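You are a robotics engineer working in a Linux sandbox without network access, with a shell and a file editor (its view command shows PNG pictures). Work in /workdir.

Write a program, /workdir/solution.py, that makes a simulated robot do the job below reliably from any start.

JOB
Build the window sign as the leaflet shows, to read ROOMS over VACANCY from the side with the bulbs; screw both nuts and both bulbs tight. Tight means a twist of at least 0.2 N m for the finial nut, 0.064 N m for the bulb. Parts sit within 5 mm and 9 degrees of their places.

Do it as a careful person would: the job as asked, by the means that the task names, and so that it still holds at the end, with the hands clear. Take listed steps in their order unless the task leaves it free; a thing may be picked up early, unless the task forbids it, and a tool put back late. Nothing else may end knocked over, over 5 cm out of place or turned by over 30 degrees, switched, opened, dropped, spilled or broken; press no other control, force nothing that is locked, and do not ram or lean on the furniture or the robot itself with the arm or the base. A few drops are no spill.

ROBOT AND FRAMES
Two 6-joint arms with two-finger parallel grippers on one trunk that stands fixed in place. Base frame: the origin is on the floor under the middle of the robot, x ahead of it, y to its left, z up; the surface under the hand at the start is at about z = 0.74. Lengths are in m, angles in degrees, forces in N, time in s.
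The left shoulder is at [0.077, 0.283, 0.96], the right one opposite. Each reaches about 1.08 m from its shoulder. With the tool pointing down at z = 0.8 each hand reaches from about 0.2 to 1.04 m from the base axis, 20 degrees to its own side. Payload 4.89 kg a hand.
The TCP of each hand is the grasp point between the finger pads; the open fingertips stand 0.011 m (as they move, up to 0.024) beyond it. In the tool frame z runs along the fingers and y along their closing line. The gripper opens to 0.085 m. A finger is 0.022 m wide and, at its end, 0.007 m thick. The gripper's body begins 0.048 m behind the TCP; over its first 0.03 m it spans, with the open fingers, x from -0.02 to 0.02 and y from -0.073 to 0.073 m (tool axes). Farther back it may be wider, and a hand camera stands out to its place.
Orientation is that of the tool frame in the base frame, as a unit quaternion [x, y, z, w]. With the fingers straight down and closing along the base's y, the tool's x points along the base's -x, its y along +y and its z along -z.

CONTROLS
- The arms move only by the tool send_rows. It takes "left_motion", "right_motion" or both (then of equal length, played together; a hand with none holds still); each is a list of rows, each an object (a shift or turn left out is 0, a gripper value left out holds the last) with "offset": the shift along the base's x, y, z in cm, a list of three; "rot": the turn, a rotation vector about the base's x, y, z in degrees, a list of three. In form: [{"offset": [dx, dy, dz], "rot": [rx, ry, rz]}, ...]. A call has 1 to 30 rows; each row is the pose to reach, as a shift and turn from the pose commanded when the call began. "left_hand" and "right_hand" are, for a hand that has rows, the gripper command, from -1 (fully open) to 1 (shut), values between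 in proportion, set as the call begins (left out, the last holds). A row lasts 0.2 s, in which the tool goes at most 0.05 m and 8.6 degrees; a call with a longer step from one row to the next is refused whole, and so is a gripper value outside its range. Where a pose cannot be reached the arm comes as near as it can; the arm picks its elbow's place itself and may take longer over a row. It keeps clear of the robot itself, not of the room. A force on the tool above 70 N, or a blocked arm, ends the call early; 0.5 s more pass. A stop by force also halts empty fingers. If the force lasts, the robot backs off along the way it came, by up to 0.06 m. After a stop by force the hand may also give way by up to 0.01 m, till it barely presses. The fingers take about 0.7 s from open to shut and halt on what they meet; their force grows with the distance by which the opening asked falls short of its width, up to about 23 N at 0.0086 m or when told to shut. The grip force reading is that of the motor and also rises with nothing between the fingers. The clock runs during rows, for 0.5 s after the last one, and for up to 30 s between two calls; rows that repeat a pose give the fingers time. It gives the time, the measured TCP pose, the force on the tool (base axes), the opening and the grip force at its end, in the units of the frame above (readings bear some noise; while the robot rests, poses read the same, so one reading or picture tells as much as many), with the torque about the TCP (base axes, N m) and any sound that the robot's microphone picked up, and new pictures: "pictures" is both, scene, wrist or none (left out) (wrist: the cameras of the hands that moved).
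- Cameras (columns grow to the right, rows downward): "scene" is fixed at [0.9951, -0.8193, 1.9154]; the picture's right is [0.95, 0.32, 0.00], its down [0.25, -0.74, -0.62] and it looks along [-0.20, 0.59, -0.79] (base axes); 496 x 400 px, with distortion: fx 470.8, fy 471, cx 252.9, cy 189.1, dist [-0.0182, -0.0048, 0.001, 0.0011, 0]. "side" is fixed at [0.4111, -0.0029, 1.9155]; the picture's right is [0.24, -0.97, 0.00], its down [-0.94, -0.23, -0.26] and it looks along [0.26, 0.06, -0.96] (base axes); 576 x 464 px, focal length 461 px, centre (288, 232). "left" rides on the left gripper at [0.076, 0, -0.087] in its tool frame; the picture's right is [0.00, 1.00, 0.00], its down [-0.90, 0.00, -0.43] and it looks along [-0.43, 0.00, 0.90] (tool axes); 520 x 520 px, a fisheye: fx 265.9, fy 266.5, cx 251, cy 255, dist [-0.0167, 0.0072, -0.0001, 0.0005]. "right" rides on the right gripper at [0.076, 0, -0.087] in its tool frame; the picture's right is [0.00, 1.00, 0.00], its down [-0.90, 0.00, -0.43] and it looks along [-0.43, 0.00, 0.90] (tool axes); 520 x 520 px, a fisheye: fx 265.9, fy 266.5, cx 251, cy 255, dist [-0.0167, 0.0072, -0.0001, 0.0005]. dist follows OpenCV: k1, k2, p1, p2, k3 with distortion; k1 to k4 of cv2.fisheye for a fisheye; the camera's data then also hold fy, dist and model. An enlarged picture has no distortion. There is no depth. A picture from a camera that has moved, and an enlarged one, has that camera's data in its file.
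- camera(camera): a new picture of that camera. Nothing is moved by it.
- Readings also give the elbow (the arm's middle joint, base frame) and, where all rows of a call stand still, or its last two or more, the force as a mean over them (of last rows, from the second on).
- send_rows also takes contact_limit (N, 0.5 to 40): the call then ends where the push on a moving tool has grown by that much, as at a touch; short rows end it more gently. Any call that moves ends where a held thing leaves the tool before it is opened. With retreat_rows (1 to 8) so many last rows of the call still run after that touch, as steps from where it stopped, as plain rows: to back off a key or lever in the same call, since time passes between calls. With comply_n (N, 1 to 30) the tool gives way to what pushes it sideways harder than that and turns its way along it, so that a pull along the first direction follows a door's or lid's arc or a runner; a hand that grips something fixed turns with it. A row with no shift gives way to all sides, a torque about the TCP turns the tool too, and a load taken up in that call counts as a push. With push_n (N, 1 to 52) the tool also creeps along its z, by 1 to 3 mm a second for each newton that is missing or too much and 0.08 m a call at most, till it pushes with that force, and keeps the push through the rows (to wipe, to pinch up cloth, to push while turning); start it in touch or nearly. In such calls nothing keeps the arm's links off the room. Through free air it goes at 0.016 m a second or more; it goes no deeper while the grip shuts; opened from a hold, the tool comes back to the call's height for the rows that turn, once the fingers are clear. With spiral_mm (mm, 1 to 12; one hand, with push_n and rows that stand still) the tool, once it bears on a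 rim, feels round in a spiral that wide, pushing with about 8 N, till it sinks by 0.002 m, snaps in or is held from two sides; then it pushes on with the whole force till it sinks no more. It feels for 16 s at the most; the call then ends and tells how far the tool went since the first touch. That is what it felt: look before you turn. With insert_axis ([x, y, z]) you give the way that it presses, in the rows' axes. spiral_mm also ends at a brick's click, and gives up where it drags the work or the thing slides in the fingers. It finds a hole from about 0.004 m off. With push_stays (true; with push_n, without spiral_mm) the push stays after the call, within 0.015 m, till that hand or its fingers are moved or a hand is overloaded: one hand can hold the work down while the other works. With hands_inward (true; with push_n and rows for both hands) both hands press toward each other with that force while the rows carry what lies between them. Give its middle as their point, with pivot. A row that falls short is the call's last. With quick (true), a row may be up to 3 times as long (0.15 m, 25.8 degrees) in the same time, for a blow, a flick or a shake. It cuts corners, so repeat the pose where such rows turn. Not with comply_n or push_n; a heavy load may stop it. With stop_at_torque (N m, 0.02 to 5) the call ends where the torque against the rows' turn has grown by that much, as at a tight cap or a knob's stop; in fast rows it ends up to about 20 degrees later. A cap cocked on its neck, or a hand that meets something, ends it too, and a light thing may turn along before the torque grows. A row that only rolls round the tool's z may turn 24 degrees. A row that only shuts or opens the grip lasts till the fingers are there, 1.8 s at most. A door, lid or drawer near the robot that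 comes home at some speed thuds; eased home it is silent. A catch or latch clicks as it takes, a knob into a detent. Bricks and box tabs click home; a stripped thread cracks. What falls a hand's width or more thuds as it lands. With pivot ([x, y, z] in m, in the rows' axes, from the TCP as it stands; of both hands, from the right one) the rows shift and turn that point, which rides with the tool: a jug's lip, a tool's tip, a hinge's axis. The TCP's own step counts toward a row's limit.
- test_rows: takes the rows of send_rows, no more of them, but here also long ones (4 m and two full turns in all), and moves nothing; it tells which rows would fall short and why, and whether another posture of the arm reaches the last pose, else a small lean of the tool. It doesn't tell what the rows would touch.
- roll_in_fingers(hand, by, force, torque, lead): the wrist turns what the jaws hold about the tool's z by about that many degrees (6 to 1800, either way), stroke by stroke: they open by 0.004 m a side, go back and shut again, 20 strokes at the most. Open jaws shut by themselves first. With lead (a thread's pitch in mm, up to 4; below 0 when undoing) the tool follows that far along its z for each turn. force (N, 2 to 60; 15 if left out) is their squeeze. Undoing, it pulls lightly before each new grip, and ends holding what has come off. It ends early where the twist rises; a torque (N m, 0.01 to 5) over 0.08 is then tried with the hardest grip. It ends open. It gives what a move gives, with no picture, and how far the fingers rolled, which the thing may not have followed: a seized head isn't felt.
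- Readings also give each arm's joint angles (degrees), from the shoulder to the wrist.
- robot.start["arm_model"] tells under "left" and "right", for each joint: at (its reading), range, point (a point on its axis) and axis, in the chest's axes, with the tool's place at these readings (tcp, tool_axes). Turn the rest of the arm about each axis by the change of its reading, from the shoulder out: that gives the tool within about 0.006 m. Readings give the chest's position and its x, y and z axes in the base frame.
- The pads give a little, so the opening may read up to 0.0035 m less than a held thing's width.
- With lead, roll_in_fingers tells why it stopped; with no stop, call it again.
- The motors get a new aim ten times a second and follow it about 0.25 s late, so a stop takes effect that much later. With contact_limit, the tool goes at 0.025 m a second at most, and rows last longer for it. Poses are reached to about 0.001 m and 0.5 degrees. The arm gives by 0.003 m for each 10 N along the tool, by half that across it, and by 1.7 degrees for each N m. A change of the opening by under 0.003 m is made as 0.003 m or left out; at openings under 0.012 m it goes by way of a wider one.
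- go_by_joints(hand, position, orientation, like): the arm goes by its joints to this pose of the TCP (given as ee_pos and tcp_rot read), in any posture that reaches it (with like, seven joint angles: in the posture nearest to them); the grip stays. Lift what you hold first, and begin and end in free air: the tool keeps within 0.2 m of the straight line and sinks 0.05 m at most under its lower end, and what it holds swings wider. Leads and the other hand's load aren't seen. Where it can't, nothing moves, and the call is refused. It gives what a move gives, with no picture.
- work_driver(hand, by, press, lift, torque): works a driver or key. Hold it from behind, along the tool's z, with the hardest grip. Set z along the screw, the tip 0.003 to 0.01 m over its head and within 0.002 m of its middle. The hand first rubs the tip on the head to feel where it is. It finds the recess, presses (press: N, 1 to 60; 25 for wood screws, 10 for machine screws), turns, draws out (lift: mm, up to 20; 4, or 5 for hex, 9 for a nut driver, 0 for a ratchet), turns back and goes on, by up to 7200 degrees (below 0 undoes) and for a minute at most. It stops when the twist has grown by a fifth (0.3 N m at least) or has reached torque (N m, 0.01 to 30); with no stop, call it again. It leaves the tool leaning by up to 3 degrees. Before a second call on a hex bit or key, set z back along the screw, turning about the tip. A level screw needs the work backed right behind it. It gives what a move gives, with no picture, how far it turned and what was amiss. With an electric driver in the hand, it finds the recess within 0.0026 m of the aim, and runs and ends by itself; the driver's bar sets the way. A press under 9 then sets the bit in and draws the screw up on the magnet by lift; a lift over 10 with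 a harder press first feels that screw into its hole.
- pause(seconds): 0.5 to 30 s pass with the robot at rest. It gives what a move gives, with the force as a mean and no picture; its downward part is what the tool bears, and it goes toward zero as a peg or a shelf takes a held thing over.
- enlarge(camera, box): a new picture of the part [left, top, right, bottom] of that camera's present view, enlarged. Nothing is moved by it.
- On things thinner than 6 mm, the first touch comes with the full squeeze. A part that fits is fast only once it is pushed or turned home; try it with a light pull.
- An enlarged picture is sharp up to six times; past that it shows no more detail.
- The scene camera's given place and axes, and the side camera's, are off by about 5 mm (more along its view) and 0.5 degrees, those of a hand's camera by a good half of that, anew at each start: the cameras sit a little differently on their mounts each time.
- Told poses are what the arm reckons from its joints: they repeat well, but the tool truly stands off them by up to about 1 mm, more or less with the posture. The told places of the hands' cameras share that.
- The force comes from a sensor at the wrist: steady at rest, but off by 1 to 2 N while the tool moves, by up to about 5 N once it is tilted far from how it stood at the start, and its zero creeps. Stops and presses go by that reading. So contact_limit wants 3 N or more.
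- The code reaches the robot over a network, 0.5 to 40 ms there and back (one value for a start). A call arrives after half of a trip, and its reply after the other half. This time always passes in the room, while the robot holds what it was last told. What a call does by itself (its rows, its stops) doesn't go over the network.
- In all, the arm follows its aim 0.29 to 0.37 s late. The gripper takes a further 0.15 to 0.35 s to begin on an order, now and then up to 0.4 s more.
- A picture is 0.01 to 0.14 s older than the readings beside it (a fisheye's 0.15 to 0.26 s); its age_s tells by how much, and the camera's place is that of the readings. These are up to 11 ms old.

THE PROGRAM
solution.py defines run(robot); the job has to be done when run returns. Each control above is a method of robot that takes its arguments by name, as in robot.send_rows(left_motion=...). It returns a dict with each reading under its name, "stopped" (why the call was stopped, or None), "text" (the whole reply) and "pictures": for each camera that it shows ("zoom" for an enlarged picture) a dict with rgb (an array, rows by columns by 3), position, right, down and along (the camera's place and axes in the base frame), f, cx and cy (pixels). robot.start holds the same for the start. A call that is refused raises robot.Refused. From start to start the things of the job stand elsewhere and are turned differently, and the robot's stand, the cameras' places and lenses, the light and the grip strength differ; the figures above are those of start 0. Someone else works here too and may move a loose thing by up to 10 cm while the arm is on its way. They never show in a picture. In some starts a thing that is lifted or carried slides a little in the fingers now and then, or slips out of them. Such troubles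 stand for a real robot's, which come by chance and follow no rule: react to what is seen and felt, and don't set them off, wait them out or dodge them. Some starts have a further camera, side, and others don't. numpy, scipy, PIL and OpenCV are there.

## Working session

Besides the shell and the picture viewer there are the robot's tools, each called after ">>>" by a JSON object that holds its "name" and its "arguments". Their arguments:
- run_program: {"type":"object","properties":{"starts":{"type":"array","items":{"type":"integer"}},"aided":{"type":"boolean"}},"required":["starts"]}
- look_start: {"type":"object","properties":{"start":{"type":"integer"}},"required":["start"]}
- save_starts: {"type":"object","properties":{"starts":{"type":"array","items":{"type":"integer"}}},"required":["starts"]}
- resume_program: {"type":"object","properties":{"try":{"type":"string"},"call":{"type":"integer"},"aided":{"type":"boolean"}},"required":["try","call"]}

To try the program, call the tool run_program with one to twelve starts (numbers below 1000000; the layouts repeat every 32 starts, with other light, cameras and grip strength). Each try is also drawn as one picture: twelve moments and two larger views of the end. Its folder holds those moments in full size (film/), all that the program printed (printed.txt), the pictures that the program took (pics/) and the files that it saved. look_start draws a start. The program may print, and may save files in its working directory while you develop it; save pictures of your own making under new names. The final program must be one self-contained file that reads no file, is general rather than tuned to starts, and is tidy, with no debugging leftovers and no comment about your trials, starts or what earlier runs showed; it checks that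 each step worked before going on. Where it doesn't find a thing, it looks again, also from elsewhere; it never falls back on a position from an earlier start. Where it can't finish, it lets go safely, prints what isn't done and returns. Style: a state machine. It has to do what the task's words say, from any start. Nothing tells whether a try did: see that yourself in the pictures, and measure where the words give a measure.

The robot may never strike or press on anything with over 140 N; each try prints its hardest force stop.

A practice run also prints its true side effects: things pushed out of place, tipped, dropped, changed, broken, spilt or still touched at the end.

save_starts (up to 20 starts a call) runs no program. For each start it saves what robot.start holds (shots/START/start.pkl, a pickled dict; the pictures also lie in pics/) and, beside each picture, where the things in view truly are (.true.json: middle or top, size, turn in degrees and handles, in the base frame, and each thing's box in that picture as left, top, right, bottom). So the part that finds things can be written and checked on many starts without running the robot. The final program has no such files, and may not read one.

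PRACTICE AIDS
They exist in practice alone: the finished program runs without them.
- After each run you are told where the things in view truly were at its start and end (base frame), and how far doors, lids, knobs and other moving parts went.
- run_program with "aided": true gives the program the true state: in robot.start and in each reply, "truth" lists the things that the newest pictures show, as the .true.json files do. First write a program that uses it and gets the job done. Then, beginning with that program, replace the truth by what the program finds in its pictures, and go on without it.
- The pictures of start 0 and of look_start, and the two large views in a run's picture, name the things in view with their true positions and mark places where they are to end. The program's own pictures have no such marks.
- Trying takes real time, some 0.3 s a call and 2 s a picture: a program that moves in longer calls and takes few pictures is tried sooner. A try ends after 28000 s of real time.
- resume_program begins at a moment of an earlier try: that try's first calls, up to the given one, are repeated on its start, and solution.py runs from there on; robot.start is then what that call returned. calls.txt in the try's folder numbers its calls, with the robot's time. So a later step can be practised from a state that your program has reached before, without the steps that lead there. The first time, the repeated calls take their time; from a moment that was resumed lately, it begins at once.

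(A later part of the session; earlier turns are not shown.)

```bash
cd /workdir && cat src/e_motion.py src/f_space.py src/g_plan.py
```

```text
# ---------------------------------------------------------------- the arms

DOWN = np.diag([-1.0, 1.0, -1.0])
UPPER_ARM, FOREARM, WRIST_OFFSET, WRIST_LINK, TOOL_LENGTH = 425.0, 392.0, 134.0, 100.0, 242.0
OPEN = 85.0


def tool_rotation(yaw, lean=(0, 0, 0)):
    return turn(lean) @ turn(yaw * Z) @ DOWN


def yaw_and_lean(pose):
    lean = swing(-Z, pose[:3, 2])
    return heading((turn(-lean) @ pose[:3, :3] @ DOWN)[:, 0]), lean


class Arm:
    """One arm with its gripper and camera; readings is shared by both and holds the newest reply."""

    def __init__(self, robot, name, readings):
        self.robot, self.name, self.readings = robot, name, readings
        self.side = 1 if name == 'left' else -1
        self.shoulder = 1000 * np.add(readings['chest position'], robot.start['arm_model'][name]['point'][0])
        self.fisheye, self.lens = robot.start['pictures'][name], Lens()
        self.aim, self.rest, self.other = self.pose, frame((400, 560 * self.side, 1100), DOWN), None
        self.load, self.grasp, self.span, self.slid, self.likeness = None, None, 0.0, False, 1.0

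    def reading(self, key):
        return np.array(self.readings[f'{self.name}_{key}'], float)

    @property
    def pose(self):
        return frame(1000 * self.reading('ee_pos'), Rotation.from_quat(self.reading('tcp_rot')).as_matrix())

    @property
    def width(self):
        return 1000 * float(self.reading('gripper_width'))

    @property
    def body(self):
        """The hand with what it holds, in the tool frame."""
        load = [self.load.shape.solids.moved(self.grasp)] if self.load else []
        return Solids.join([hand_solids(round(self.width))] + load)

    @property
    def holds(self):
        """Whether the fingers still have their load between them."""
        return self.width > 0.6 * self.span

    def take(self, load, tool):
        """Note a load that has just been gripped by a tool pose in the load's frame."""
        self.load, self.grasp, self.span, self.slid, self.likeness = load, inverse(tool), self.width, False, 1.0

    def balls(self):
        """Middles and radii of balls that wrap the arm where it waits: at rest, or where it is if it holds a thing."""
        tool = self.aim if self.load else self.rest
        joints = np.vstack([carry(tool, -120 * Z), (self.solve(tool) or self.solve(self.rest))[2], self.shoulder])
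        links = np.vstack([np.linspace(a, b, 6) for a, b in zip(joints, joints[1:])])
        corners = carry(tool, self.body.corners)
        held = carry(tool @ self.grasp, self.load.shape.skin[::9]) if self.load else corners[:1]
        return np.vstack([links, corners, held]), np.r_[np.full(len(links), 70), np.full(len(corners) + len(held), 30)]

    def solve(self, pose):
        """The elbow's bend, the wrist's roll and the arm's joints as points; None if out of reach."""
        wrist = pose[:3, 3] - TOOL_LENGTH * pose[:3, 2] - self.shoulder
        span = np.hypot(wrist[0], wrist[1])
        if span < 260:
            return None
        bearing = np.arctan2(wrist[1], wrist[0]) + np.arcsin(self.side * WRIST_OFFSET / span)
        out, across = np.array([np.cos(bearing), np.sin(bearing), 0]), np.array([-np.sin(bearing), np.cos(bearing), 0])
        local = np.array([out, across, Z]) @ pose[:3, :3] @ DOWN
        pitch, roll = np.arctan2(local[0, 2], local[2, 2]), np.degrees(np.arctan2(local[1, 0], local[1, 1]))
        inner = wrist - WRIST_LINK * (np.cos(pitch) * out - np.sin(pitch) * Z)
        forearm_end = inner + self.side * WRIST_OFFSET * across
        cosine = (forearm_end @ forearm_end - UPPER_ARM ** 2 - FOREARM ** 2) / (2 * UPPER_ARM * FOREARM)
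        if not -0.85 < cosine < 0.98 or abs(local[1, 2]) > 0.94 or abs(pitch) > 1.5 or abs(roll) > 170:
            return None
        bend = np.arccos(cosine)
        rise = np.arctan2(forearm_end @ out, forearm_end[2]) - np.arctan2(FOREARM * np.sin(bend), UPPER_ARM + FOREARM * cosine)
        elbow = UPPER_ARM * (np.sin(rise) * out + np.cos(rise) * Z)
        return np.degrees(bend), roll, self.shoulder + np.array([wrist, inner, forearm_end, elbow])

    def straight(self, start, goal, step=40.0, sweep=8.0):
        """Poses along a straight line, with the wrist turning the way that its joint allows."""
        (yaw, lean), (goal_yaw, goal_lean) = yaw_and_lean(start), yaw_and_lean(goal)
        change = (goal_yaw - yaw + 180) % 360 - 180
        ends = self.solve(start), self.solve(goal)
        if None not in ends:
            bearings = [heading(joints[2] - self.shoulder) + roll for _, roll, joints in ends]
            change += 360 * round((bearings[1] - bearings[0] - change) / 360)
        way = goal[:3, 3] - start[:3, 3]
        count = int(max(length(way) / step, (abs(change) + length(goal_lean - lean)) / sweep)) + 1
        return [frame(start[:3, 3] + way * share, tool_rotation(yaw + change * share, lean + (goal_lean - lean) * share))
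                for share in np.arange(1, count + 1) / count]

    def call(self, control, **arguments):
        reply = getattr(self.robot, control)(**arguments)
        self.readings.update(reply)
        return reply

    def follow(self, poses, width=None, **options):
        """Send the poses as rows; gives the reason if the arm was stopped on the way."""
        if width is not None:
            options[f'{self.name}_hand'] = float(np.clip(1 - 2 * width / OPEN, -1, 1))
        for first in range(0, len(poses), 20):
            part = poses[first:first + 20]
            options[f'{self.name}_motion'] = [{'offset': ((pose[:3, 3] - self.aim[:3, 3]) / 10).tolist(),
                                               'rot': turn_of(pose @ inverse(self.aim)).tolist()} for pose in part]
            stopped = self.call('send_rows', **options)['stopped']
            self.aim = part[-1]
            if stopped or 'push_n' in options or length(self.aim[:3, 3] - self.pose[:3, 3]) > 3:
                self.aim = self.pose
            if stopped:
                return stopped
        return None

    def move(self, goal, step=40.0, rest=0, **options):
        return self.follow(self.straight(self.aim, goal, step) + [goal] * rest, **options)

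    def grip(self, width, rows=5):
        return self.follow([self.aim] * rows, width)

    def look(self, points, margin=6.0):
        """An enlarged picture that holds the points with a margin round them."""
        camera = self.pose @ self.lens.mount
        local = carry(inverse(camera), np.reshape(points, (-1, 3)))
        off_axis = np.radians(np.minimum(angle(local, Z), 42))
        pixels = unit(local[:, :2]) * off_axis[:, None] * self.fisheye['f'] + (self.fisheye['cx'], self.fisheye['cy'])
        low, high = pixels.min(0), pixels.max(0)
        half = np.clip((high - low).max() / 2 + margin * self.fisheye['f'] / length(local).mean(), 43, 170)
        size = np.array(self.fisheye['rgb'].shape[1::-1])
        centre = np.clip((low + high) / 2, half + 40, size - half - 40)
        box = [int(edge) for edge in np.r_[centre - half, centre + half]]
        return View(self.robot.enlarge(camera=self.name, box=box)['pictures']['zoom'], self.lens, self.width)

    def watching(self, point, distance, yaw, slant, lead=12.0):
        """The tool pose whose camera sees the point from a distance, slanted off the vertical toward a heading."""
        rotation = turn(yaw * Z) @ turn((CAMERA_LEAN - lead - slant) * Y) @ DOWN
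        sight = turn(yaw * Z) @ turn(-slant * Y) @ -Z
        return frame(point - distance * sight - rotation @ CAMERA[:3, 3], rotation)


# ---------------------------------------------------------------- room to move

AMPLE = 30.0
ABOVE_LOOSE_THINGS = TABLE + 100.0
SHELF_AND_CHEST = Solids([Solids.row((900, -2000, 1330), (2000, 2000, 2000)), Solids.row((-200, -420, 0), (150, 420, 980))])


class Setback(Exception):
    """A step did not go as planned."""


class Space:
    """The room that these things, the furniture and the other arm leave to an arm."""

    def __init__(self, things, floor=ABOVE_LOOSE_THINGS):
        self.floor, self.balls = floor, functools.cache(Arm.balls)
        self.solids = solids_of(things)
        self.points = np.vstack([np.zeros((1, 3))] + [thing.hull for thing in things])
        self.tree = cKDTree(self.points)
        self.wall = max([1130.0] + [thing.middle[0] + 60 for thing in things])

    def gap(self, body, pose):
        """The distance from the things to these solids, which ride on the pose."""
        low, high = body.corners.min(0) - AMPLE, body.corners.max(0) + AMPLE
        local = carry(inverse(pose), self.points)
        near = local[((local > low) & (local < high)).all(1)]
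        if not len(near):
            return AMPLE
        around = self.solids.near(carry(pose, (low + high) / 2), length(high - low) / 2)
        return min(body.distance(near).min(), around.distance(carry(pose, body.corners)).min(), AMPLE)

    def room(self, arm, tool, body, floor=TABLE):
        """The least distance of the arm and of the body that rides on its tool; below zero out of reach."""
        posture = arm.solve(tool)
        if posture is None:
            return -AMPLE
        joints, corners = posture[2], carry(tool, body.corners)
        links = np.vstack([np.linspace(a, b, 6) for a, b in zip(joints, joints[1:])])
        middles, radii = self.balls(arm.other)
        clear = min(links[:, 2].min() - TABLE, SHELF_AND_CHEST.distance(links).min(), self.tree.query(links)[0].min(),
                    (cdist(links, middles) - radii).min()) - 65
        clear = min(clear, corners[:, 2].min() - floor, self.wall - corners[:, 0].max(), corners[:, 0].min() - 200,
                    (cdist(corners, middles) - radii).min())
        return clear if clear < 0 else min(clear, self.gap(body, tool))

    def route(self, arm, goal):
        """Poses that lead to the goal: straight if that is free, else up, across and down."""
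        body, start = arm.body, arm.aim
        needed = min(self.room(arm, start, body), self.room(arm, goal, body), 8.0) - 2.0

        def lifted(pose, floor, inward):
            pose = shifted(pose, max(floor - carry(pose, body.corners)[:, 2].min(), 0) * Z)
            return shifted(pose, inward * unit((arm.shoulder - pose[:3, 3]) * (1, 1, 0)))

        def free(one, two, floor, margin):
            return all(self.room(arm, pose, body, floor) > margin for pose in arm.straight(one, two, 20.0))

        for inward, extra in itertools.product((0, 40, 120, 250), (20, 50, 90, 140, 200)):
            ups = [lifted(pose, self.floor + 20, 0) for pose in (start, goal)]
            ups = [up if arm.solve(up) else pose for up, pose in zip(ups, (start, goal))]
            one, two = (lifted(up, self.floor + extra, inward) for up in ups)
            stops = [start, ups[0], one, two, ups[1], goal]
            legs = list(zip(stops, stops[1:]))
            if free(one, two, self.floor - 15, 15.0) and all(free(*leg, TABLE, needed) for leg in legs[:2] + legs[3:]):
                return [pose for a, b in legs if not np.allclose(a, b) for pose in arm.straight(a, b)]
        return None

    def viewpoints(self, arm, points, toward, distance):
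        """Tool poses that show the points, best first: the camera lies from them nearest to a direction."""
        centre, now = points.mean(0), yaw_and_lean(arm.aim)[0]
        probes = points[::len(points) // 24 + 1]
        options = []
        for yaw, slant, scale in grid(np.arange(0, 360, 20), (-36, -24, -12, 0, 12, 24, 36, 48, 60), (1.0, 0.8, 1.2)):
            pose = arm.watching(centre, distance * scale, yaw, slant)
            eye, posture = carry(pose, CAMERA[:3, 3]), arm.solve(pose)
            if posture is not None and posture[0] > 20 and abs(posture[1]) < 160:
                cost = (angle(eye - centre, toward) + 0.15 * angle(pose[:3, 2], -Z) + 40 * abs(scale - 1)
                        + 0.02 * abs((yaw - now + 180) % 360 - 180) + 0.1 * max(-arm.side * eye[1] - 100, 0))
                options.append((cost, eye, pose))
        options.sort(key=lambda option: option[0])
        cover = Solids(self.solids.rows[self.solids.gaps(probes).mean(1) > 0])
        if arm.other.load:
            cover = Solids.join([cover, hand_solids(round(arm.other.width)).moved(arm.other.aim)])
        chosen = []
        for cost, eye, pose in options:
            if len(chosen) >= 3 and cost > sorted(score for score, _ in chosen)[2]:
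                break
            if self.room(arm, pose, arm.body, self.floor - 15) > 20:
                chosen.append((cost + 100 * cover.hide(probes, eye).mean(), pose))
        return sorted(chosen, key=lambda option: option[0])[:3]


# ---------------------------------------------------------------- ways to hold things

ROUND = ('bulb', 'nut', 'pillar')
FLAT, LONG = ('tile', 'board'), ('rail', 'board')
FINGER_ROOM, HAND_ROOM, HOVER, STAND_OFF = 14.0, 4.0, 45.0, 120.0

# Where the pads may close on each kind: a point, the closing line, the width there and a cost.
PINCHES = {'tile': [((0, 0, 44), Y, 13.0, 0), ((0, 0, 34), X, 40.0, 30), ((0, 0, 20), Y, 13.0, 40),
                    ((0, 0, 50), X, 40.0, 50), ((0, 0, 14), X, 40.0, 50)]
           + [((x, 0, 32), Z, 64.0, 60 + abs(x)) for x in (-12, 0, 12)],
           'bulb': [((0, 0, 30), Y, 25.0, 0), ((0, 0, 6), Y, 11.6, 80)],
           'pillar': [((0, 0, 44), Y, 20.9, 0), ((0, 0, 33), Z, 66.0, 80)],
           'nut': [((0, 0, 7), Y, 26.9, 0)],
           'rail': [((x, 0, 10), line, width, abs(x) + cost) for x in (-50, 0, 50) for line, width, cost in ((Y, 32.0, 0), (Z, 20.0, 40))],
           'board': [((0, 0, 54), Y, 8.0, 0)] + [((x, 0, 36.5), Z, 73.0, 60) for x in (-48, 48)] + [((0, 0, 38), Z, 76.0, 70)],
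           'foot': [((0, POST_Y, 35), Y, 23.8, 0)]}

Grip = collections.namedtuple('Grip', 'tool width cost')
Move = collections.namedtuple('Move', 'cost arm start grip goal')


def open_hand(width):
    return hand_solids(round(min(width + FINGER_ROOM, OPEN)))


@functools.cache
def grips(kind):
    """The tool poses, in the thing's frame, at which the hand fits round it."""
    shape, found = SHAPES[kind], []
    for point, line, width, cost in PINCHES[kind]:
        sides = (line,) if kind in ROUND else (line, -line)
        for closing, lean, beyond in itertools.product(sides, range(0, 360, 15), (8, 4, 0, -4)):
            along = turn(lean * closing) @ (-Y if line is Z else -Z)
            tool = frame(point + (beyond - tip_reach(width)) * along, np.c_[np.cross(closing, along), closing, along])
            hand = open_hand(width).moved(tool)
            if min(hand.distance(shape.hull).min(), shape.solids.distance(hand.corners).min()) > 1.5:
                found.append(Grip(tool, width, cost + {8: 0, 4: 1, 0: 8, -4: 20}[beyond]))
    return found


def twins(kind, pose):
    """The poses in which a thing is no different from this one."""
    shape, poses = SHAPES[kind], [pose]
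    if kind in ROUND:
        poses = [spun(pose, shape, (heading(pose[2]) + spin) * Z) for spin in range(0, 360, 15)]
    if kind in ('pillar', 'rail'):
        poses += [spun(one, shape, 180 * (X if kind == 'pillar' else Z)) for one in poses]
    return np.array(poses)


class Holds:
    """What it costs an arm to have each of some grips on a thing at a pose, and to rise from there."""

    def __init__(self, arm, kind, pose, options, space, rise=HOVER):
        self.arm, self.options, self.space, self.rise, self.known = arm, options, space, rise, {}
        self.poses = twins(kind, pose)
        self.tools = self.poses[None] @ np.array([grip.tool for grip in options])[:, None]
        x_up, y_up, z_up, height = np.moveaxis(self.tools[..., 2, :], -1, 0)
        widths = np.array([[grip.width] for grip in options])
        tips = height + tip_reach(widths) * z_up - 11 * np.abs(x_up) - (widths / 2 + 7) * np.abs(y_up)
        lean = np.degrees(np.arccos(np.clip(-z_up, -1, 1)))
        self.bounds = 0.3 * lean + 0.004 * lean ** 2 + 60 * np.abs(y_up) + 12 * np.maximum(-x_up, 0)
        self.bounds[(lean > 63) | (tips < TABLE + 1.4) | (np.abs(y_up) > 0.72)] = np.inf

    def strain(self, tool, width):
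        """The added cost of a tool pose that is near the end of the arm's reach or near other things."""
        postures = [self.arm.solve(shifted(tool, rise * Z)) for rise in (0, self.rise)]
        if None in postures:
            return np.inf
        room = self.space.room(self.arm, tool, open_hand(width), TABLE - 15)
        if room < HAND_ROOM or carry(tool, open_hand(width).corners[16:])[:, 2].min() < TABLE + 3:
            return np.inf
        bend, roll = min(posture[0] for posture in postures), abs(postures[0][1])
        return 3 * max(14 - room, 0) + max(30 - bend, 0) + 0.02 * roll + max(roll - 150, 0)

    def best(self, index):
        """The least cost of a grip, and the twin of the pose for which it has that cost."""
        if index not in self.known:
            best = (np.inf, None)
            for twin in np.argsort(self.bounds[index]):
                if self.bounds[index, twin] >= best[0]:
                    break
                cost = self.bounds[index, twin] + self.strain(self.tools[index, twin], self.options[index].width)
                best = min(best, (cost, self.poses[twin]), key=lambda option: option[0])
            self.known[index] = best
        return self.known[index]


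def cheapest(moves):
    return min((move for move in moves if move), key=lambda move: move.cost, default=None)


def best_move(start, goal):
    """The cheapest way for one arm to take a thing from one set of holds to another, or None."""
    extra = np.array([grip.cost for grip in start.options])
    bounds, best = start.bounds.min(1) + goal.bounds.min(1) + extra, None
    for index in np.argsort(bounds):
        if bounds[index] >= (best.cost if best else np.inf):
            break
        if start.best(index)[0] < np.inf and goal.best(index)[0] < np.inf:
            (taking, taken), (leaving, left) = start.best(index), goal.best(index)
            best = cheapest([best, Move(taking + leaving + extra[index], start.arm, taken, start.options[index], left)])
    return best


def exchange(giver, grip, kind, space):
    """A pose in the air at which the other hand can take a part by a more upright grip, with that grip; or None."""
    def overturn(grip):
        return angle(grip.tool[:3, 2], -Z)

    held = open_hand(grip.width).moved(grip.tool)
    for other in sorted(grips(kind), key=lambda other: overturn(other) + other.cost):
        one, two = grip.tool[:3, 2], other.tool[:3, 2]
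        hand = open_hand(other.width).moved(other.tool)
        if (overturn(other) > overturn(grip) - 40 or not 60 < angle(one, two) < 110
                or min(hand.distance(held.corners).min(), held.distance(hand.corners).min()) < 5):
            continue
        down, across = unit(one + two), giver.side * unit(two - one)
        for yaw, x in itertools.product((0, 25, -25), (620, 540, 700)):
            rotation = turn(yaw * Z) @ np.array([np.cross(down, across), across, -down])
            pose = frame((x, 0, TABLE + 290) - rotation @ SHAPES[kind].middle, rotation)
            if all(space.room(arm, pose @ each.tool @ frame(-back * Z), open_hand(each.width), space.floor) > 10
                   for arm, each in ((giver, grip), (giver.other, other)) for back in (0, STAND_OFF)):
                return pose, other
    return None


def free_poses(rest, kind, space, table, near):
    """Poses of a thing that rests so on clear parts of the table, the clearest and nearest first."""
    shape, (low, high) = SHAPES[kind], table
    spots = grid(np.arange(low[0] + 100, 860, 15), np.arange(-480, 481, 15), [TABLE + 8])
    merit = np.minimum(space.solids.distance(spots), 90) - 0.04 * length(spots - near) - 0.03 * np.abs(spots[:, 1])
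    for _ in range(8):
        spot = spots[merit.argmax()]
        merit[length(spots - spot) < 70] = -np.inf
        for yaw in yaw_steps(shape, rest, 1e-3 + length(carry(rest, shape.hull)[:, :2]).max() * np.pi / 5.9):
            pose = frame(spot * (1, 1, 0), turn(yaw * Z)) @ rest
            hull = carry(pose, shape.hull)[:, :2]
            if (hull > low + 35).all() and (hull < high).all() and space.gap(shape.solids, pose) > 20:
                yield pose


def turning_room(arm, point, width, space):
    """The widest range of yaws, highest first, through which the upright hand can turn with its TCP at a point."""
    runs = [[]]
    for yaw in range(360, -360, -10):
        tool = frame(point, tool_rotation(yaw))
        posture = arm.solve(shifted(tool, HOVER * Z))
        free = posture and abs(posture[1]) < 160 and space.room(arm, tool, open_hand(width)) > 3
        if not free or len(runs[-1]) == 15:
            runs.append([])
        if free:
            runs[-1].append(yaw)
    return max(runs, key=len)
```

```bash
cd /workdir && sed -n 1,450p src/h_job.py
```

```text
# ---------------------------------------------------------------- the job

WORD, SPARE_LETTER = 'VACANCY', 'O'
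STOCK = {'foot': 1, 'leaflet': 1, 'board': 1, 'stand': 1, 'rail': 1, 'rack': 2, 'holder': 1,
         'tile': 8, 'pillar': 2, 'nut': 2, 'bulb': 2}
NEEDED = {'foot': 1, 'leaflet': 1, 'board': 1, 'rail': 1, 'tile': 7, 'pillar': 2, 'nut': 2, 'bulb': 2}
RAIL_BOTTOM = FOOT_TOP + PILLAR_HEIGHT

# Above its final place: where a part first meets its seat, and where it comes to rest before any screwing.
ENTRY = {'bulb': 13.0, 'tile': 9.3, 'pillar': 98.0, 'rail': 32.0, 'nut': 12.0, 'board': 10.0}
LOOSE = {'bulb': 8.0, 'nut': 7.3}
Thread = collections.namedtuple('Thread', 'pitch torque tips width')
THREADS = {'bulb': Thread(2.5, 0.13, 24.0, 25.0), 'nut': Thread(1.25, 0.32, 3.0, 26.9)}

# Patches of one arm's half of the table and the directions from which they are surveyed.
SURVEY = [((640, 480), (-0.4, 0)), ((900, 480), (-0.5, 0)), ((900, 150), (-0.5, 0)), ((640, 150), (-0.3, 0)),
          ((610, 150), (0.3, 0.3)), ((900, 150), (0, 0.3)), ((900, 480), (0, -0.3)), ((610, 480), (0.3, -0.3))]

MOST_STATES, MOST_SETBACKS = 600, 25

# Sideways offsets of the attempts at a seat, along the pads and across them.
ATTEMPTS = [(0, 0), (0, 0), (2, 0), (-2, 0), (0, 2), (0, -2)]


class GiveUp(Exception):
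    """The job cannot be finished."""


class Seat:
    """A place on the foot for a part; the foot's x is the reader's right and its -y the side with the bulbs."""

    def __init__(self, kind, at, letter=None):
        self.kind, self.pose, self.letter = kind, frame(at), letter
        self.part, self.done, self.play = None, False, 3.0 if kind in THREADS else 4.5

    def __str__(self):
        side = ('left ', '', 'right ')[int(np.sign(self.pose[0, 3])) + 1]
        return f'tile {self.letter}' if self.letter else side + self.kind


def leaflet_steps():
    ends = (-END, END)
    return [[Seat('bulb', (x, SOCKET_Y, FOOT_TOP + 1)) for x in ends],
            [Seat('tile', (POCKET_PITCH * (k - 3), POST_Y, FOOT_TOP), letter) for k, letter in enumerate(WORD)],
            [Seat('pillar', (x, POST_Y, FOOT_TOP)) for x in ends],
            [Seat('rail', (0, POST_Y, RAIL_BOTTOM))],
            [Seat('nut', (x, POST_Y, RAIL_BOTTOM + RAIL_HEIGHT)) for x in ends],
            [Seat('board', (0, POST_Y, RAIL_BOTTOM + RAIL_HEIGHT - ENTRY['board']))]]


class Bench:
    """The two arms and what is known of the things before them."""

    def __init__(self, robot):
        readings = dict(robot.start)
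        self.arms = [Arm(robot, name, readings) for name in ('left', 'right')]
        self.arms[0].other, self.arms[1].other = self.arms[::-1]
        self.arm, self.things, self.table = self.arms[0], [], None

    def all(self, kind):
        return [thing for thing in self.things if thing.kind == kind]

    @property
    def foot(self):
        return self.all('foot')[0]

    def short(self):
        return [kind for kind, count in NEEDED.items() if len(self.all(kind)) < count]

    def but(self, *left_out):
        """The things that stand or lie, apart from these."""
        left_out += tuple(arm.load for arm in self.arms)
        return [thing for thing in self.things if thing not in left_out]

    def cover(self, thing):
        """The solids that may hide a thing."""
        return solids_of(self.but(thing)).near(thing.middle, thing.shape.radius + 250)

    def space(self):
        return Space(self.but(), ABOVE_LOOSE_THINGS if self.all('leaflet') else TABLE + 270)

    def shift_foot(self, pose):
        change = pose @ inverse(self.foot.pose)
        for thing in self.things:
            if thing.kind == 'foot' or thing.seat:
                thing.pose = change @ thing.pose

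    # Moving

    def go(self, arm, goal, **options):
        """Move straight; anything that stops the arm is a setback."""
        stopped = arm.move(goal, **options)
        if stopped:
            raise Setback(stopped)

    def travel(self, arm, goal, width=None, within=5.0):
        way = self.space().route(arm, goal)
        if way is None:
            raise Setback('there is no free way for the hand')
        stopped = arm.follow(way + [goal] * 2, width)
        if stopped or length(arm.pose[:3, 3] - goal[:3, 3]) > within:
            raise Setback(stopped or 'the hand fell short')

    def park(self, arm):
        if length(arm.aim[:3, 3] - arm.rest[:3, 3]) > 20:
            self.travel(arm, arm.rest)

    def use(self, arm):
        self.arm = arm
        if not arm.other.load:
            self.park(arm.other)

    # Looking

    def look(self, arm, points, margin=6.0):
        """A picture from where the hand is; its load, and the other hand if that has one, hide part of the view."""
        view = arm.look(points, margin)
        if arm.load:
            view.hand = Solids.join([view.hand, arm.load.shape.solids.grown(1.5).moved(view.tool @ arm.grasp)])
        if arm.other.load:
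            view.hand = Solids.join([view.hand, hand_solids(round(arm.other.width)).grown(3).moved(arm.other.pose)])
        return view

    def watch(self, points, toward, distance, margin=6.0, arms=None):
        """A picture of the points from as near to a direction as an arm can come, or None."""
        points, space = np.reshape(points, (-1, 3)), self.space()
        options = [(cost + 10 * (arm is not self.arm) + 30 * bool(arm.load), arm, pose) for arm in arms or self.arms
                   for cost, pose in space.viewpoints(arm, points, toward, distance)]
        for _, arm, pose in sorted(options, key=lambda option: option[0]):
            if space.route(arm, pose) is not None:
                self.use(arm)
                self.travel(arm, pose, within=np.inf)
                return self.look(arm, points, margin)
        return None

    def views(self, points, towards, distance, margin=6.0, arms=None):
        views = [self.watch(points, toward, distance, margin, arms) for toward in towards]
        return [view for view in views if view]

    def survey(self, turned):
        """Pictures of the whole table, from directions that are turned by so much from the usual ones."""
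        return [view for arm in self.arms for (x, y), toward in SURVEY for view in self.views(
            (x, y * arm.side, TABLE), [turn(turned * Z) @ np.r_[toward, 1] * (1, arm.side, 1)], 450, 225, [arm])]

    def calibrate(self, arm, views):
        """Find the camera's place on the hand from pictures of the foot with the wrist turned all round."""
        end = max(carry(self.foot.pose, [(-END, 0, 50), (END, 0, 50)]), key=lambda point: point[1] * arm.side)
        views, space = [view for view in views if view.lens is arm.lens], self.space()
        self.use(arm)
        for yaw in (0, 85, -85, 170):
            poses = (arm.watching(end, distance, yaw * arm.side, slant)
                     for slant in (22, 8, -8, -22) for distance in (320, 400))
            pose = next((pose for pose in poses if space.room(arm, pose, arm.body, space.floor) > 20
                         and space.route(arm, pose) is not None), None)
            if pose is not None:
                self.travel(arm, pose)
                views.append(arm.look(end, 90))
        self.foot.pose = fit_mount(self.foot.pose, arm.lens, views, None)
        dbg('  mount', arm.name, arm.lens.mount[:3, 3] - CAMERA[:3, 3], turn_of(arm.lens.mount @ inverse(CAMERA)), len(views), self.foot.pose[:3, 3], heading(self.foot.pose[:, 0]), match(self.foot.shape, self.foot.pose, views))

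    def restock(self, views, low, high, kinds=STOCK):
        """Look between two corners for whatever is not accounted for."""
        for rests, kind in itertools.product((LAID_OUT, FALLEN), kinds):
            missing, corners = STOCK[kind] - len(self.all(kind)), (low, high)
            if kind == 'stand' and self.all('board'):
                corners = self.all('board')[0].middle[:2] + np.array([[-25], [25]])
            if missing and kind in rests:
                self.things += find(kind, missing, views, self.but(), rests[kind], *corners, rests is FALLEN)

    def review(self, centre, thorough=False):
        """Look over a neighbourhood and find again what is no longer where it was; gives the pictures."""
        centre = np.r_[centre[:2], TABLE + 20]
        views = self.views(centre, [(-0.2, 0, 1)], 430, 200)
        near = [thing for thing in self.but() if not thing.seat and thing.solids.distance(centre[None])[0] < 200]
        if not thorough and not any(is_gone(thing, views, self.cover(thing)) for thing in near):
            return views
        views += self.views(centre, [(-0.4, 0.5, 1), (-0.4, -0.5, 1), (0.45, 0, 1)], 430, 200)
        gone = [thing for thing in near if is_gone(thing, views, self.cover(thing))]
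        dbg('  gone', [(thing.kind, thing.middle.round()) for thing in gone])
        low, high = np.maximum(centre[:2] - 300, self.table[0]), np.minimum(centre[:2] + 300, self.table[1])
        if self.foot in gone:
            known = [thing for thing in self.but(*gone) if not thing.seat]
            middle = self.foot.middle[:2]
            for foot in find('foot', 1, views, known, LAID_OUT['foot'], middle - 130, middle + 130):
                self.shift_foot(foot.pose)
        self.things = [thing for thing in self.things if thing not in gone or thing.kind in ('foot', 'leaflet')]
        self.restock(views, low, high)
        return views

    def vantage(self, arm, tool, base):
        """The nearest pose, turned like the tool, from which the camera sees an end of the foot or rail; with that end."""
        space, skin = self.space(), base.shape.skin[base.shape.skin_normals[:, 2] > 0.9]
        ends = [carry(base.pose, skin[side * skin[:, 0] > 165] + Z) for side in (-1, 1)]
        cover, hand = self.cover(base), Solids(np.delete(arm.body.rows, len(hand_solids(0).rows) - 1, 0)).grown(4)
        span, best = np.arange(-200, 201, 40), (-np.inf, None, None)
        for shift in sorted(grid(span, span, (40, 80, 130, 180)), key=length):
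            pose, merit = shifted(tool, shift), -length(shift) / 600
            camera = pose @ CAMERA
            if merit + 0.7 < best[0]:
                break
            for end in ends:
                seen = angle(end - camera[:3, 3], camera[:3, 2]) < 35
                seen[seen] = ~Solids.join([cover, hand.moved(pose)]).hide(end[seen], camera[:3, 3])
                if merit + min(seen.mean(), 0.7) > best[0] and space.room(arm, pose, arm.body, space.floor - 15) > 15:
                    best = merit + min(seen.mean(), 0.7), pose, end
        if best[1] is None:
            raise Setback(f'the hand cannot look at the {base.kind}')
        return best[1:]

    def sight(self, base, views):
        """Fit the foot, or the rail on it, afresh to close pictures; from a single one it is looked for more widely."""
        shape, others, give = base.shape, self.cover(base), (2, 2, 0.5, 0.02, 0.02, 0.3)
        guess = scan(shape, base.pose, views, others, level_shifts(6, 0.75), [0 * Z]) if len(views) == 1 else base.pose
        pose, agreement = fit(shape, guess, views, others, give, (1.5, 1, 0.7, 0.5))
        dbg('  sight', base.kind, carry(pose, shape.middle) - base.middle, turn_of(pose @ inverse(base.pose))[2], agreement)
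        dbg_view('sight', views[-1], shape, pose, others)  # dev
        if agreement < 0.35:
            raise Setback(f'the {base.kind} is not where it was')
        if base.kind == 'foot':
            self.shift_foot(pose)
        base.pose = pose

    def regard(self, arm, points=np.zeros((0, 3)), pivot=0.7):
        """A picture of the load and of the points, from which the load's place in the fingers is taken."""
        load, shape = arm.load, arm.load.shape
        if not arm.holds:
            raise Setback(f'the {load.kind} has left the fingers')
        view = arm.look(np.vstack([carry(arm.pose @ arm.grasp, shape.hull), points]))
        load.pose, axes = view.tool @ arm.grasp, view.tool[:3, :3]
        others, reaches = self.cover(load), (2.2, 1.5, 1, 0.7, 0.5)
        pose, agreement = fit(shape, load.pose, [view], others, (1, 0.7, 1, 0.3, pivot, 0.3), reaches, axes)
        first = agreement  # dev
        if agreement < min(0.8, arm.likeness - 0.08):
            span, turns = np.arange(-16, 16.1, 0.8), pivot * np.arange(-30, 31, 2.5)
            slid = scan(shape, load.pose, [view], others, grid(span, [0], span) @ axes.T, np.outer(turns, axes[:, 1]))
            other = fit(shape, slid, [view], others, (4, 0.7, 4, 0.5, 5 * pivot, 0.5), reaches[1:], axes)
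            if other[1] > agreement + 0.08:
                pose, agreement = other
        shift, tilt = carry(pose, shape.middle) - load.middle, turn_of(pose @ inverse(load.pose))
        dbg('  regard', shift @ axes, tilt @ axes, first, agreement, arm.width)
        dbg_view('regard', view, shape, pose, others)  # dev
        if length(shift) > 2.5 or length(tilt) > 1.5 or agreement < min(0.6, arm.likeness - 0.08):
            self.doubt(arm)
        if agreement < 0.25:
            raise Setback(f'the {load.kind} cannot be made out in the fingers')
        arm.grasp, load.pose = inverse(view.tool) @ pose, pose
        arm.likeness = agreement if pivot < 0.5 else arm.likeness
        view.hand = Solids.join([view.hand, shape.solids.grown(1.5).moved(pose)])
        return view

    @staticmethod
    def doubt(arm):
        """The hand's own camera sees a flat load edge-on, and cannot tell how far it has tilted."""
        arm.slid = arm.load.kind in FLAT and abs(arm.grasp[1, 1]) > 0.9

    def glance(self, arm):
        """Show a load that has slid to the other hand's camera, which takes its tilt from the side."""
        load, shape, space, yaw = arm.load, arm.load.shape, self.space(), yaw_and_lean(arm.aim)[0]
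        poses = [frame((x, 70 * arm.side, TABLE + 280), turn((facing - yaw) * Z) @ arm.aim[:3, :3])
                 for x in (650, 740, 560) for facing in sorted((0, 180), key=lambda facing: -np.cos(np.radians(facing - yaw)))]
        pose = next((pose for pose in poses if space.room(arm, pose, arm.body, space.floor) > 15), None)
        if pose is not None:
            self.travel(arm, pose, within=np.inf)
        self.regard(arm)
        view, axes = self.watch(load.hull, 0.4 * Z - arm.side * Y, 280 + shape.radius, 30, [arm.other]), arm.pose[:3, :3]
        self.use(arm)
        if view:
            span, others = np.arange(-18, 18.1, 1.2), self.cover(load)
            guess = scan(shape, load.pose, [view], others, grid(span, [0], span) @ axes.T,
                         np.outer(np.arange(-30, 31, 1.5), axes[:, 1]))
            pose, agreement = fit(shape, guess, [view], others, (3, 1, 3, 0.1, 4, 0.1), (2, 1.2, 0.7, 0.5), axes)
            dbg('  glance', (carry(pose, shape.middle) - load.middle) @ axes, turn_of(pose @ inverse(load.pose)) @ axes, agreement, angle(view.eye - load.middle, -arm.side * Y), angle(pose[:3, 2], Z), tru(load))
            dbg_view('glance', view, shape, pose, others)  # dev
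            if agreement > 0.55:
                sideways = (carry(pose, shape.middle) - load.middle) @ axes[:, 1] * axes[:, 1]
                arm.grasp, arm.likeness = inverse(arm.pose) @ shifted(pose, -sideways), 0.0
        self.regard(arm, pivot=0.1)
        arm.slid = False


class Job(Bench):
    """The state machine: each state is a method that gives the next state, or None at the end."""

    def __init__(self, robot):
        super().__init__(robot)
        self.steps = leaflet_steps()
        self.part, self.seat, self.move, self.goal, self.sightings = None, None, None, None, []
        self.surveys, self.attempts, self.setbacks, self.calibrated = 0, 0, 0, False

    def run(self, state):
        for _ in range(MOST_STATES):
            try:
                dbg_state(self, state)
                state = state()
            except Setback as setback:
                print(f'{state.__name__}: {setback}')
                self.setbacks += 1
                state = self.recover
            if state is None:
                return
            if self.setbacks > MOST_SETBACKS:
                break
        raise GiveUp('too many attempts failed')

    @property
    def seats(self):
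        return [seat for step in self.steps for seat in step]

    def seat_pose(self, seat):
        """Where a part comes to rest in the seat, before any screwing."""
        if seat.kind == 'board':
            return self.all('rail')[0].pose @ frame((0, 0, RAIL_HEIGHT - ENTRY['board']))
        return shifted(self.foot.pose @ seat.pose, LOOSE.get(seat.kind, 0) * Z)

    def base(self, seat):
        return self.all('rail')[0] if seat.kind == 'board' else self.foot

    def station(self, seat, foot):
        """Where the TCP is while it screws the seat's part down."""
        thread = THREADS[seat.kind]
        return carry(foot, seat.pose[:3, 3] + (thread.tips + tip_reach(thread.width)) * Z)

    def open_seats(self, part):
        return [seat for seat in self.seats if seat.kind == part.kind and not seat.part and seat.letter == part.letter]

    # Planning

    def ways(self, kind, start, goals, things):
        """The cheapest move of a thing from a pose into one of the seats, with that seat."""
        space, options = Space(things), []
        for arm in self.arms:
            taking = Holds(arm, kind, start, grips(kind), space)
            for seat in goals:
                leaving = Holds(arm, kind, self.seat_pose(seat), grips(kind), space, ENTRY[kind] + 20)
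                options.append((best_move(taking, leaving), seat))
        return min((option for option in options if option[0]), key=lambda option: option[0].cost, default=(None, None))

    def way_aside(self, part, rests, seats=(), reserved=()):
        """A move of the part to a clear spot from which, if seats are given, it can go into one of them."""
        things, options = self.but(part), grips(part.kind)
        space, clear = Space(things), Space(things + list(reserved))
        taking = [Holds(arm, part.kind, part.pose, options, space) for arm in self.arms]
        seating = [Holds(arm, part.kind, self.seat_pose(seat), options, space, ENTRY[part.kind] + 20)
                   for arm in self.arms for seat in seats]
        for rest in rests:
            found = []
            for pose in free_poses(rest, part.kind, clear, self.table, part.middle):
                there = {arm: Holds(arm, part.kind, pose, options, space) for arm in self.arms}
                first = cheapest(best_move(holds, there[holds.arm]) for holds in taking)
                second = first and cheapest(best_move(there[holds.arm], holds) for holds in seating)
                if second or first and not seats:
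                    found.append(first._replace(cost=first.cost + (second.cost if second else 0)))
                if len(found) >= 8:
                    break
            if found:
                return cheapest(found)
        return None

    def way_across(self, part):
        """A way to pick up the part such that the other hand can take it over by a more upright grip."""
        space, options, moves = Space(self.but(part)), grips(part.kind), []
        for arm in self.arms:
            holds = Holds(arm, part.kind, part.pose, options, space)
            for index, grip in enumerate(options):
                cost, start = holds.best(index)
                moves.append(Move(cost + grip.cost, arm, start, grip, None))
        moves = sorted((move for move in moves if move.cost < np.inf), key=lambda move: move.cost)
        return next((move for move in moves[:40] if exchange(move.arm, move.grip, part.kind, Space([]))), None)

    def clear_away(self, bodies, keep=()):
        """Plan to take a loose part out of the room that these solids need; gives the next state or None."""
        body = Solids.join(bodies)
        reserved = [Thing('pillar', frame((x, y, TABLE))) for x, y, z in body.corners if z < ABOVE_LOOSE_THINGS + 20]
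        for part in self.movable(*keep):
            if body.distance(part.hull).min() < HAND_ROOM + 6:
                self.move = self.way_aside(part, rests_of(part.kind), reserved=reserved)
                if self.move:
                    self.part, self.seat, self.sightings = part, None, self.close_look(part)
                    return self.pick
        return None

    def movable(self, *kept):
        """The loose parts of the sign; a tile that stands in a rack is left alone."""
        return [thing for thing in self.but(*kept) if thing.kind in ENTRY and not thing.seat and not self.is_racked(thing)]

    def is_racked(self, thing):
        racks = solids_of(self.all('rack'))
        return thing.kind == 'tile' and abs(thing.pose[2, 2]) > 0.95 and racks.distance(thing.hull).min() < -4

    def letters_left(self, tile):
        """The letters that a tile can bear, given those that were read on the others."""
        read = collections.Counter(other.letter for other in self.all('tile') if other is not tile)
        return set(collections.Counter(WORD) - read) | {SPARE_LETTER, tile.letter or SPARE_LETTER}

    def close_look(self, part, views=()):
        """Fit a loose part to a close picture and read it; gives all the pictures of it."""
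        views, flat = list(views), part.kind in FLAT
        for side in (-1, 1) if flat else (0,):
            toward = Z + (0.8 * side * part.pose[:3, 1] * (1, 1, 0) if flat else (-0.35, 0.2, 0))
            views += self.views(part.hull, [toward], 230 + part.shape.radius)
            self.refit(part, views)
            if part.kind == 'tile':
                letter = read_tile(part, views, self.cover(part), self.letters_left(part))
                part.letter = letter or part.letter
                if letter:
                    break
            elif part.kind == 'board' and read_board(part, views, self.cover(part)):
                break
        return views

    def refit(self, part, views):
        """Fit a loose part to all its pictures, and then to the newest alone."""
        others, standing = self.cover(part), abs(part.pose[2, 2]) > 0.999
        pose, _ = fit(part.shape, part.pose, views, others, (9, 9, 0.5, 0.02, 0.02, 9) if standing else (9, 9, 2, 3, 3, 9))
        pose, agreement = fit(part.shape, pose, views[-1:], others, (2, 2, 0.2, 0.02, 0.02, 1), (2, 1.2, 0.7, 0.5))
        dbg_view('refit', views[-1], part.shape, pose, others)  # dev
        dbg('  refit', part.kind, part.middle, carry(pose, part.shape.middle) - part.middle, turn_of(pose @ inverse(part.pose)), agreement, tru(Thing(part.kind, pose)))
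        if agreement < 0.35:
            raise Setback(f'the {part.kind} is not where it was')
        part.pose = pose

    # States

    def take_stock(self):
        """Survey the table until everything that is needed has been found."""
        if self.surveys == 4:
            raise GiveUp('not found: ' + ', '.join(self.short() or ['a tile']))
        views = self.survey(70 * self.surveys)
        self.surveys += 1
        if self.table is None:
            for arm in self.arms:
                arm.lens.learn_cast([view for view in views if view.lens is arm.lens])
            self.table = table_top(views)
        self.restock(views, *self.table, ('foot', 'leaflet'))
        if not self.all('foot'):
            return self.take_stock
        if not self.calibrated:
            for arm in self.arms[::-1]:
                self.calibrate(arm, views)
            self.calibrated = True
        self.restock(views, *self.table)
        for tile in self.all('tile'):
            if not tile.seat and not tile.letter:
                read_tile(tile, views, self.cover(tile), LETTERS)
        return self.choose

    def choose(self):
        """Take up the first step of the leaflet that is not done."""
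        if self.short():
            return self.take_stock
```

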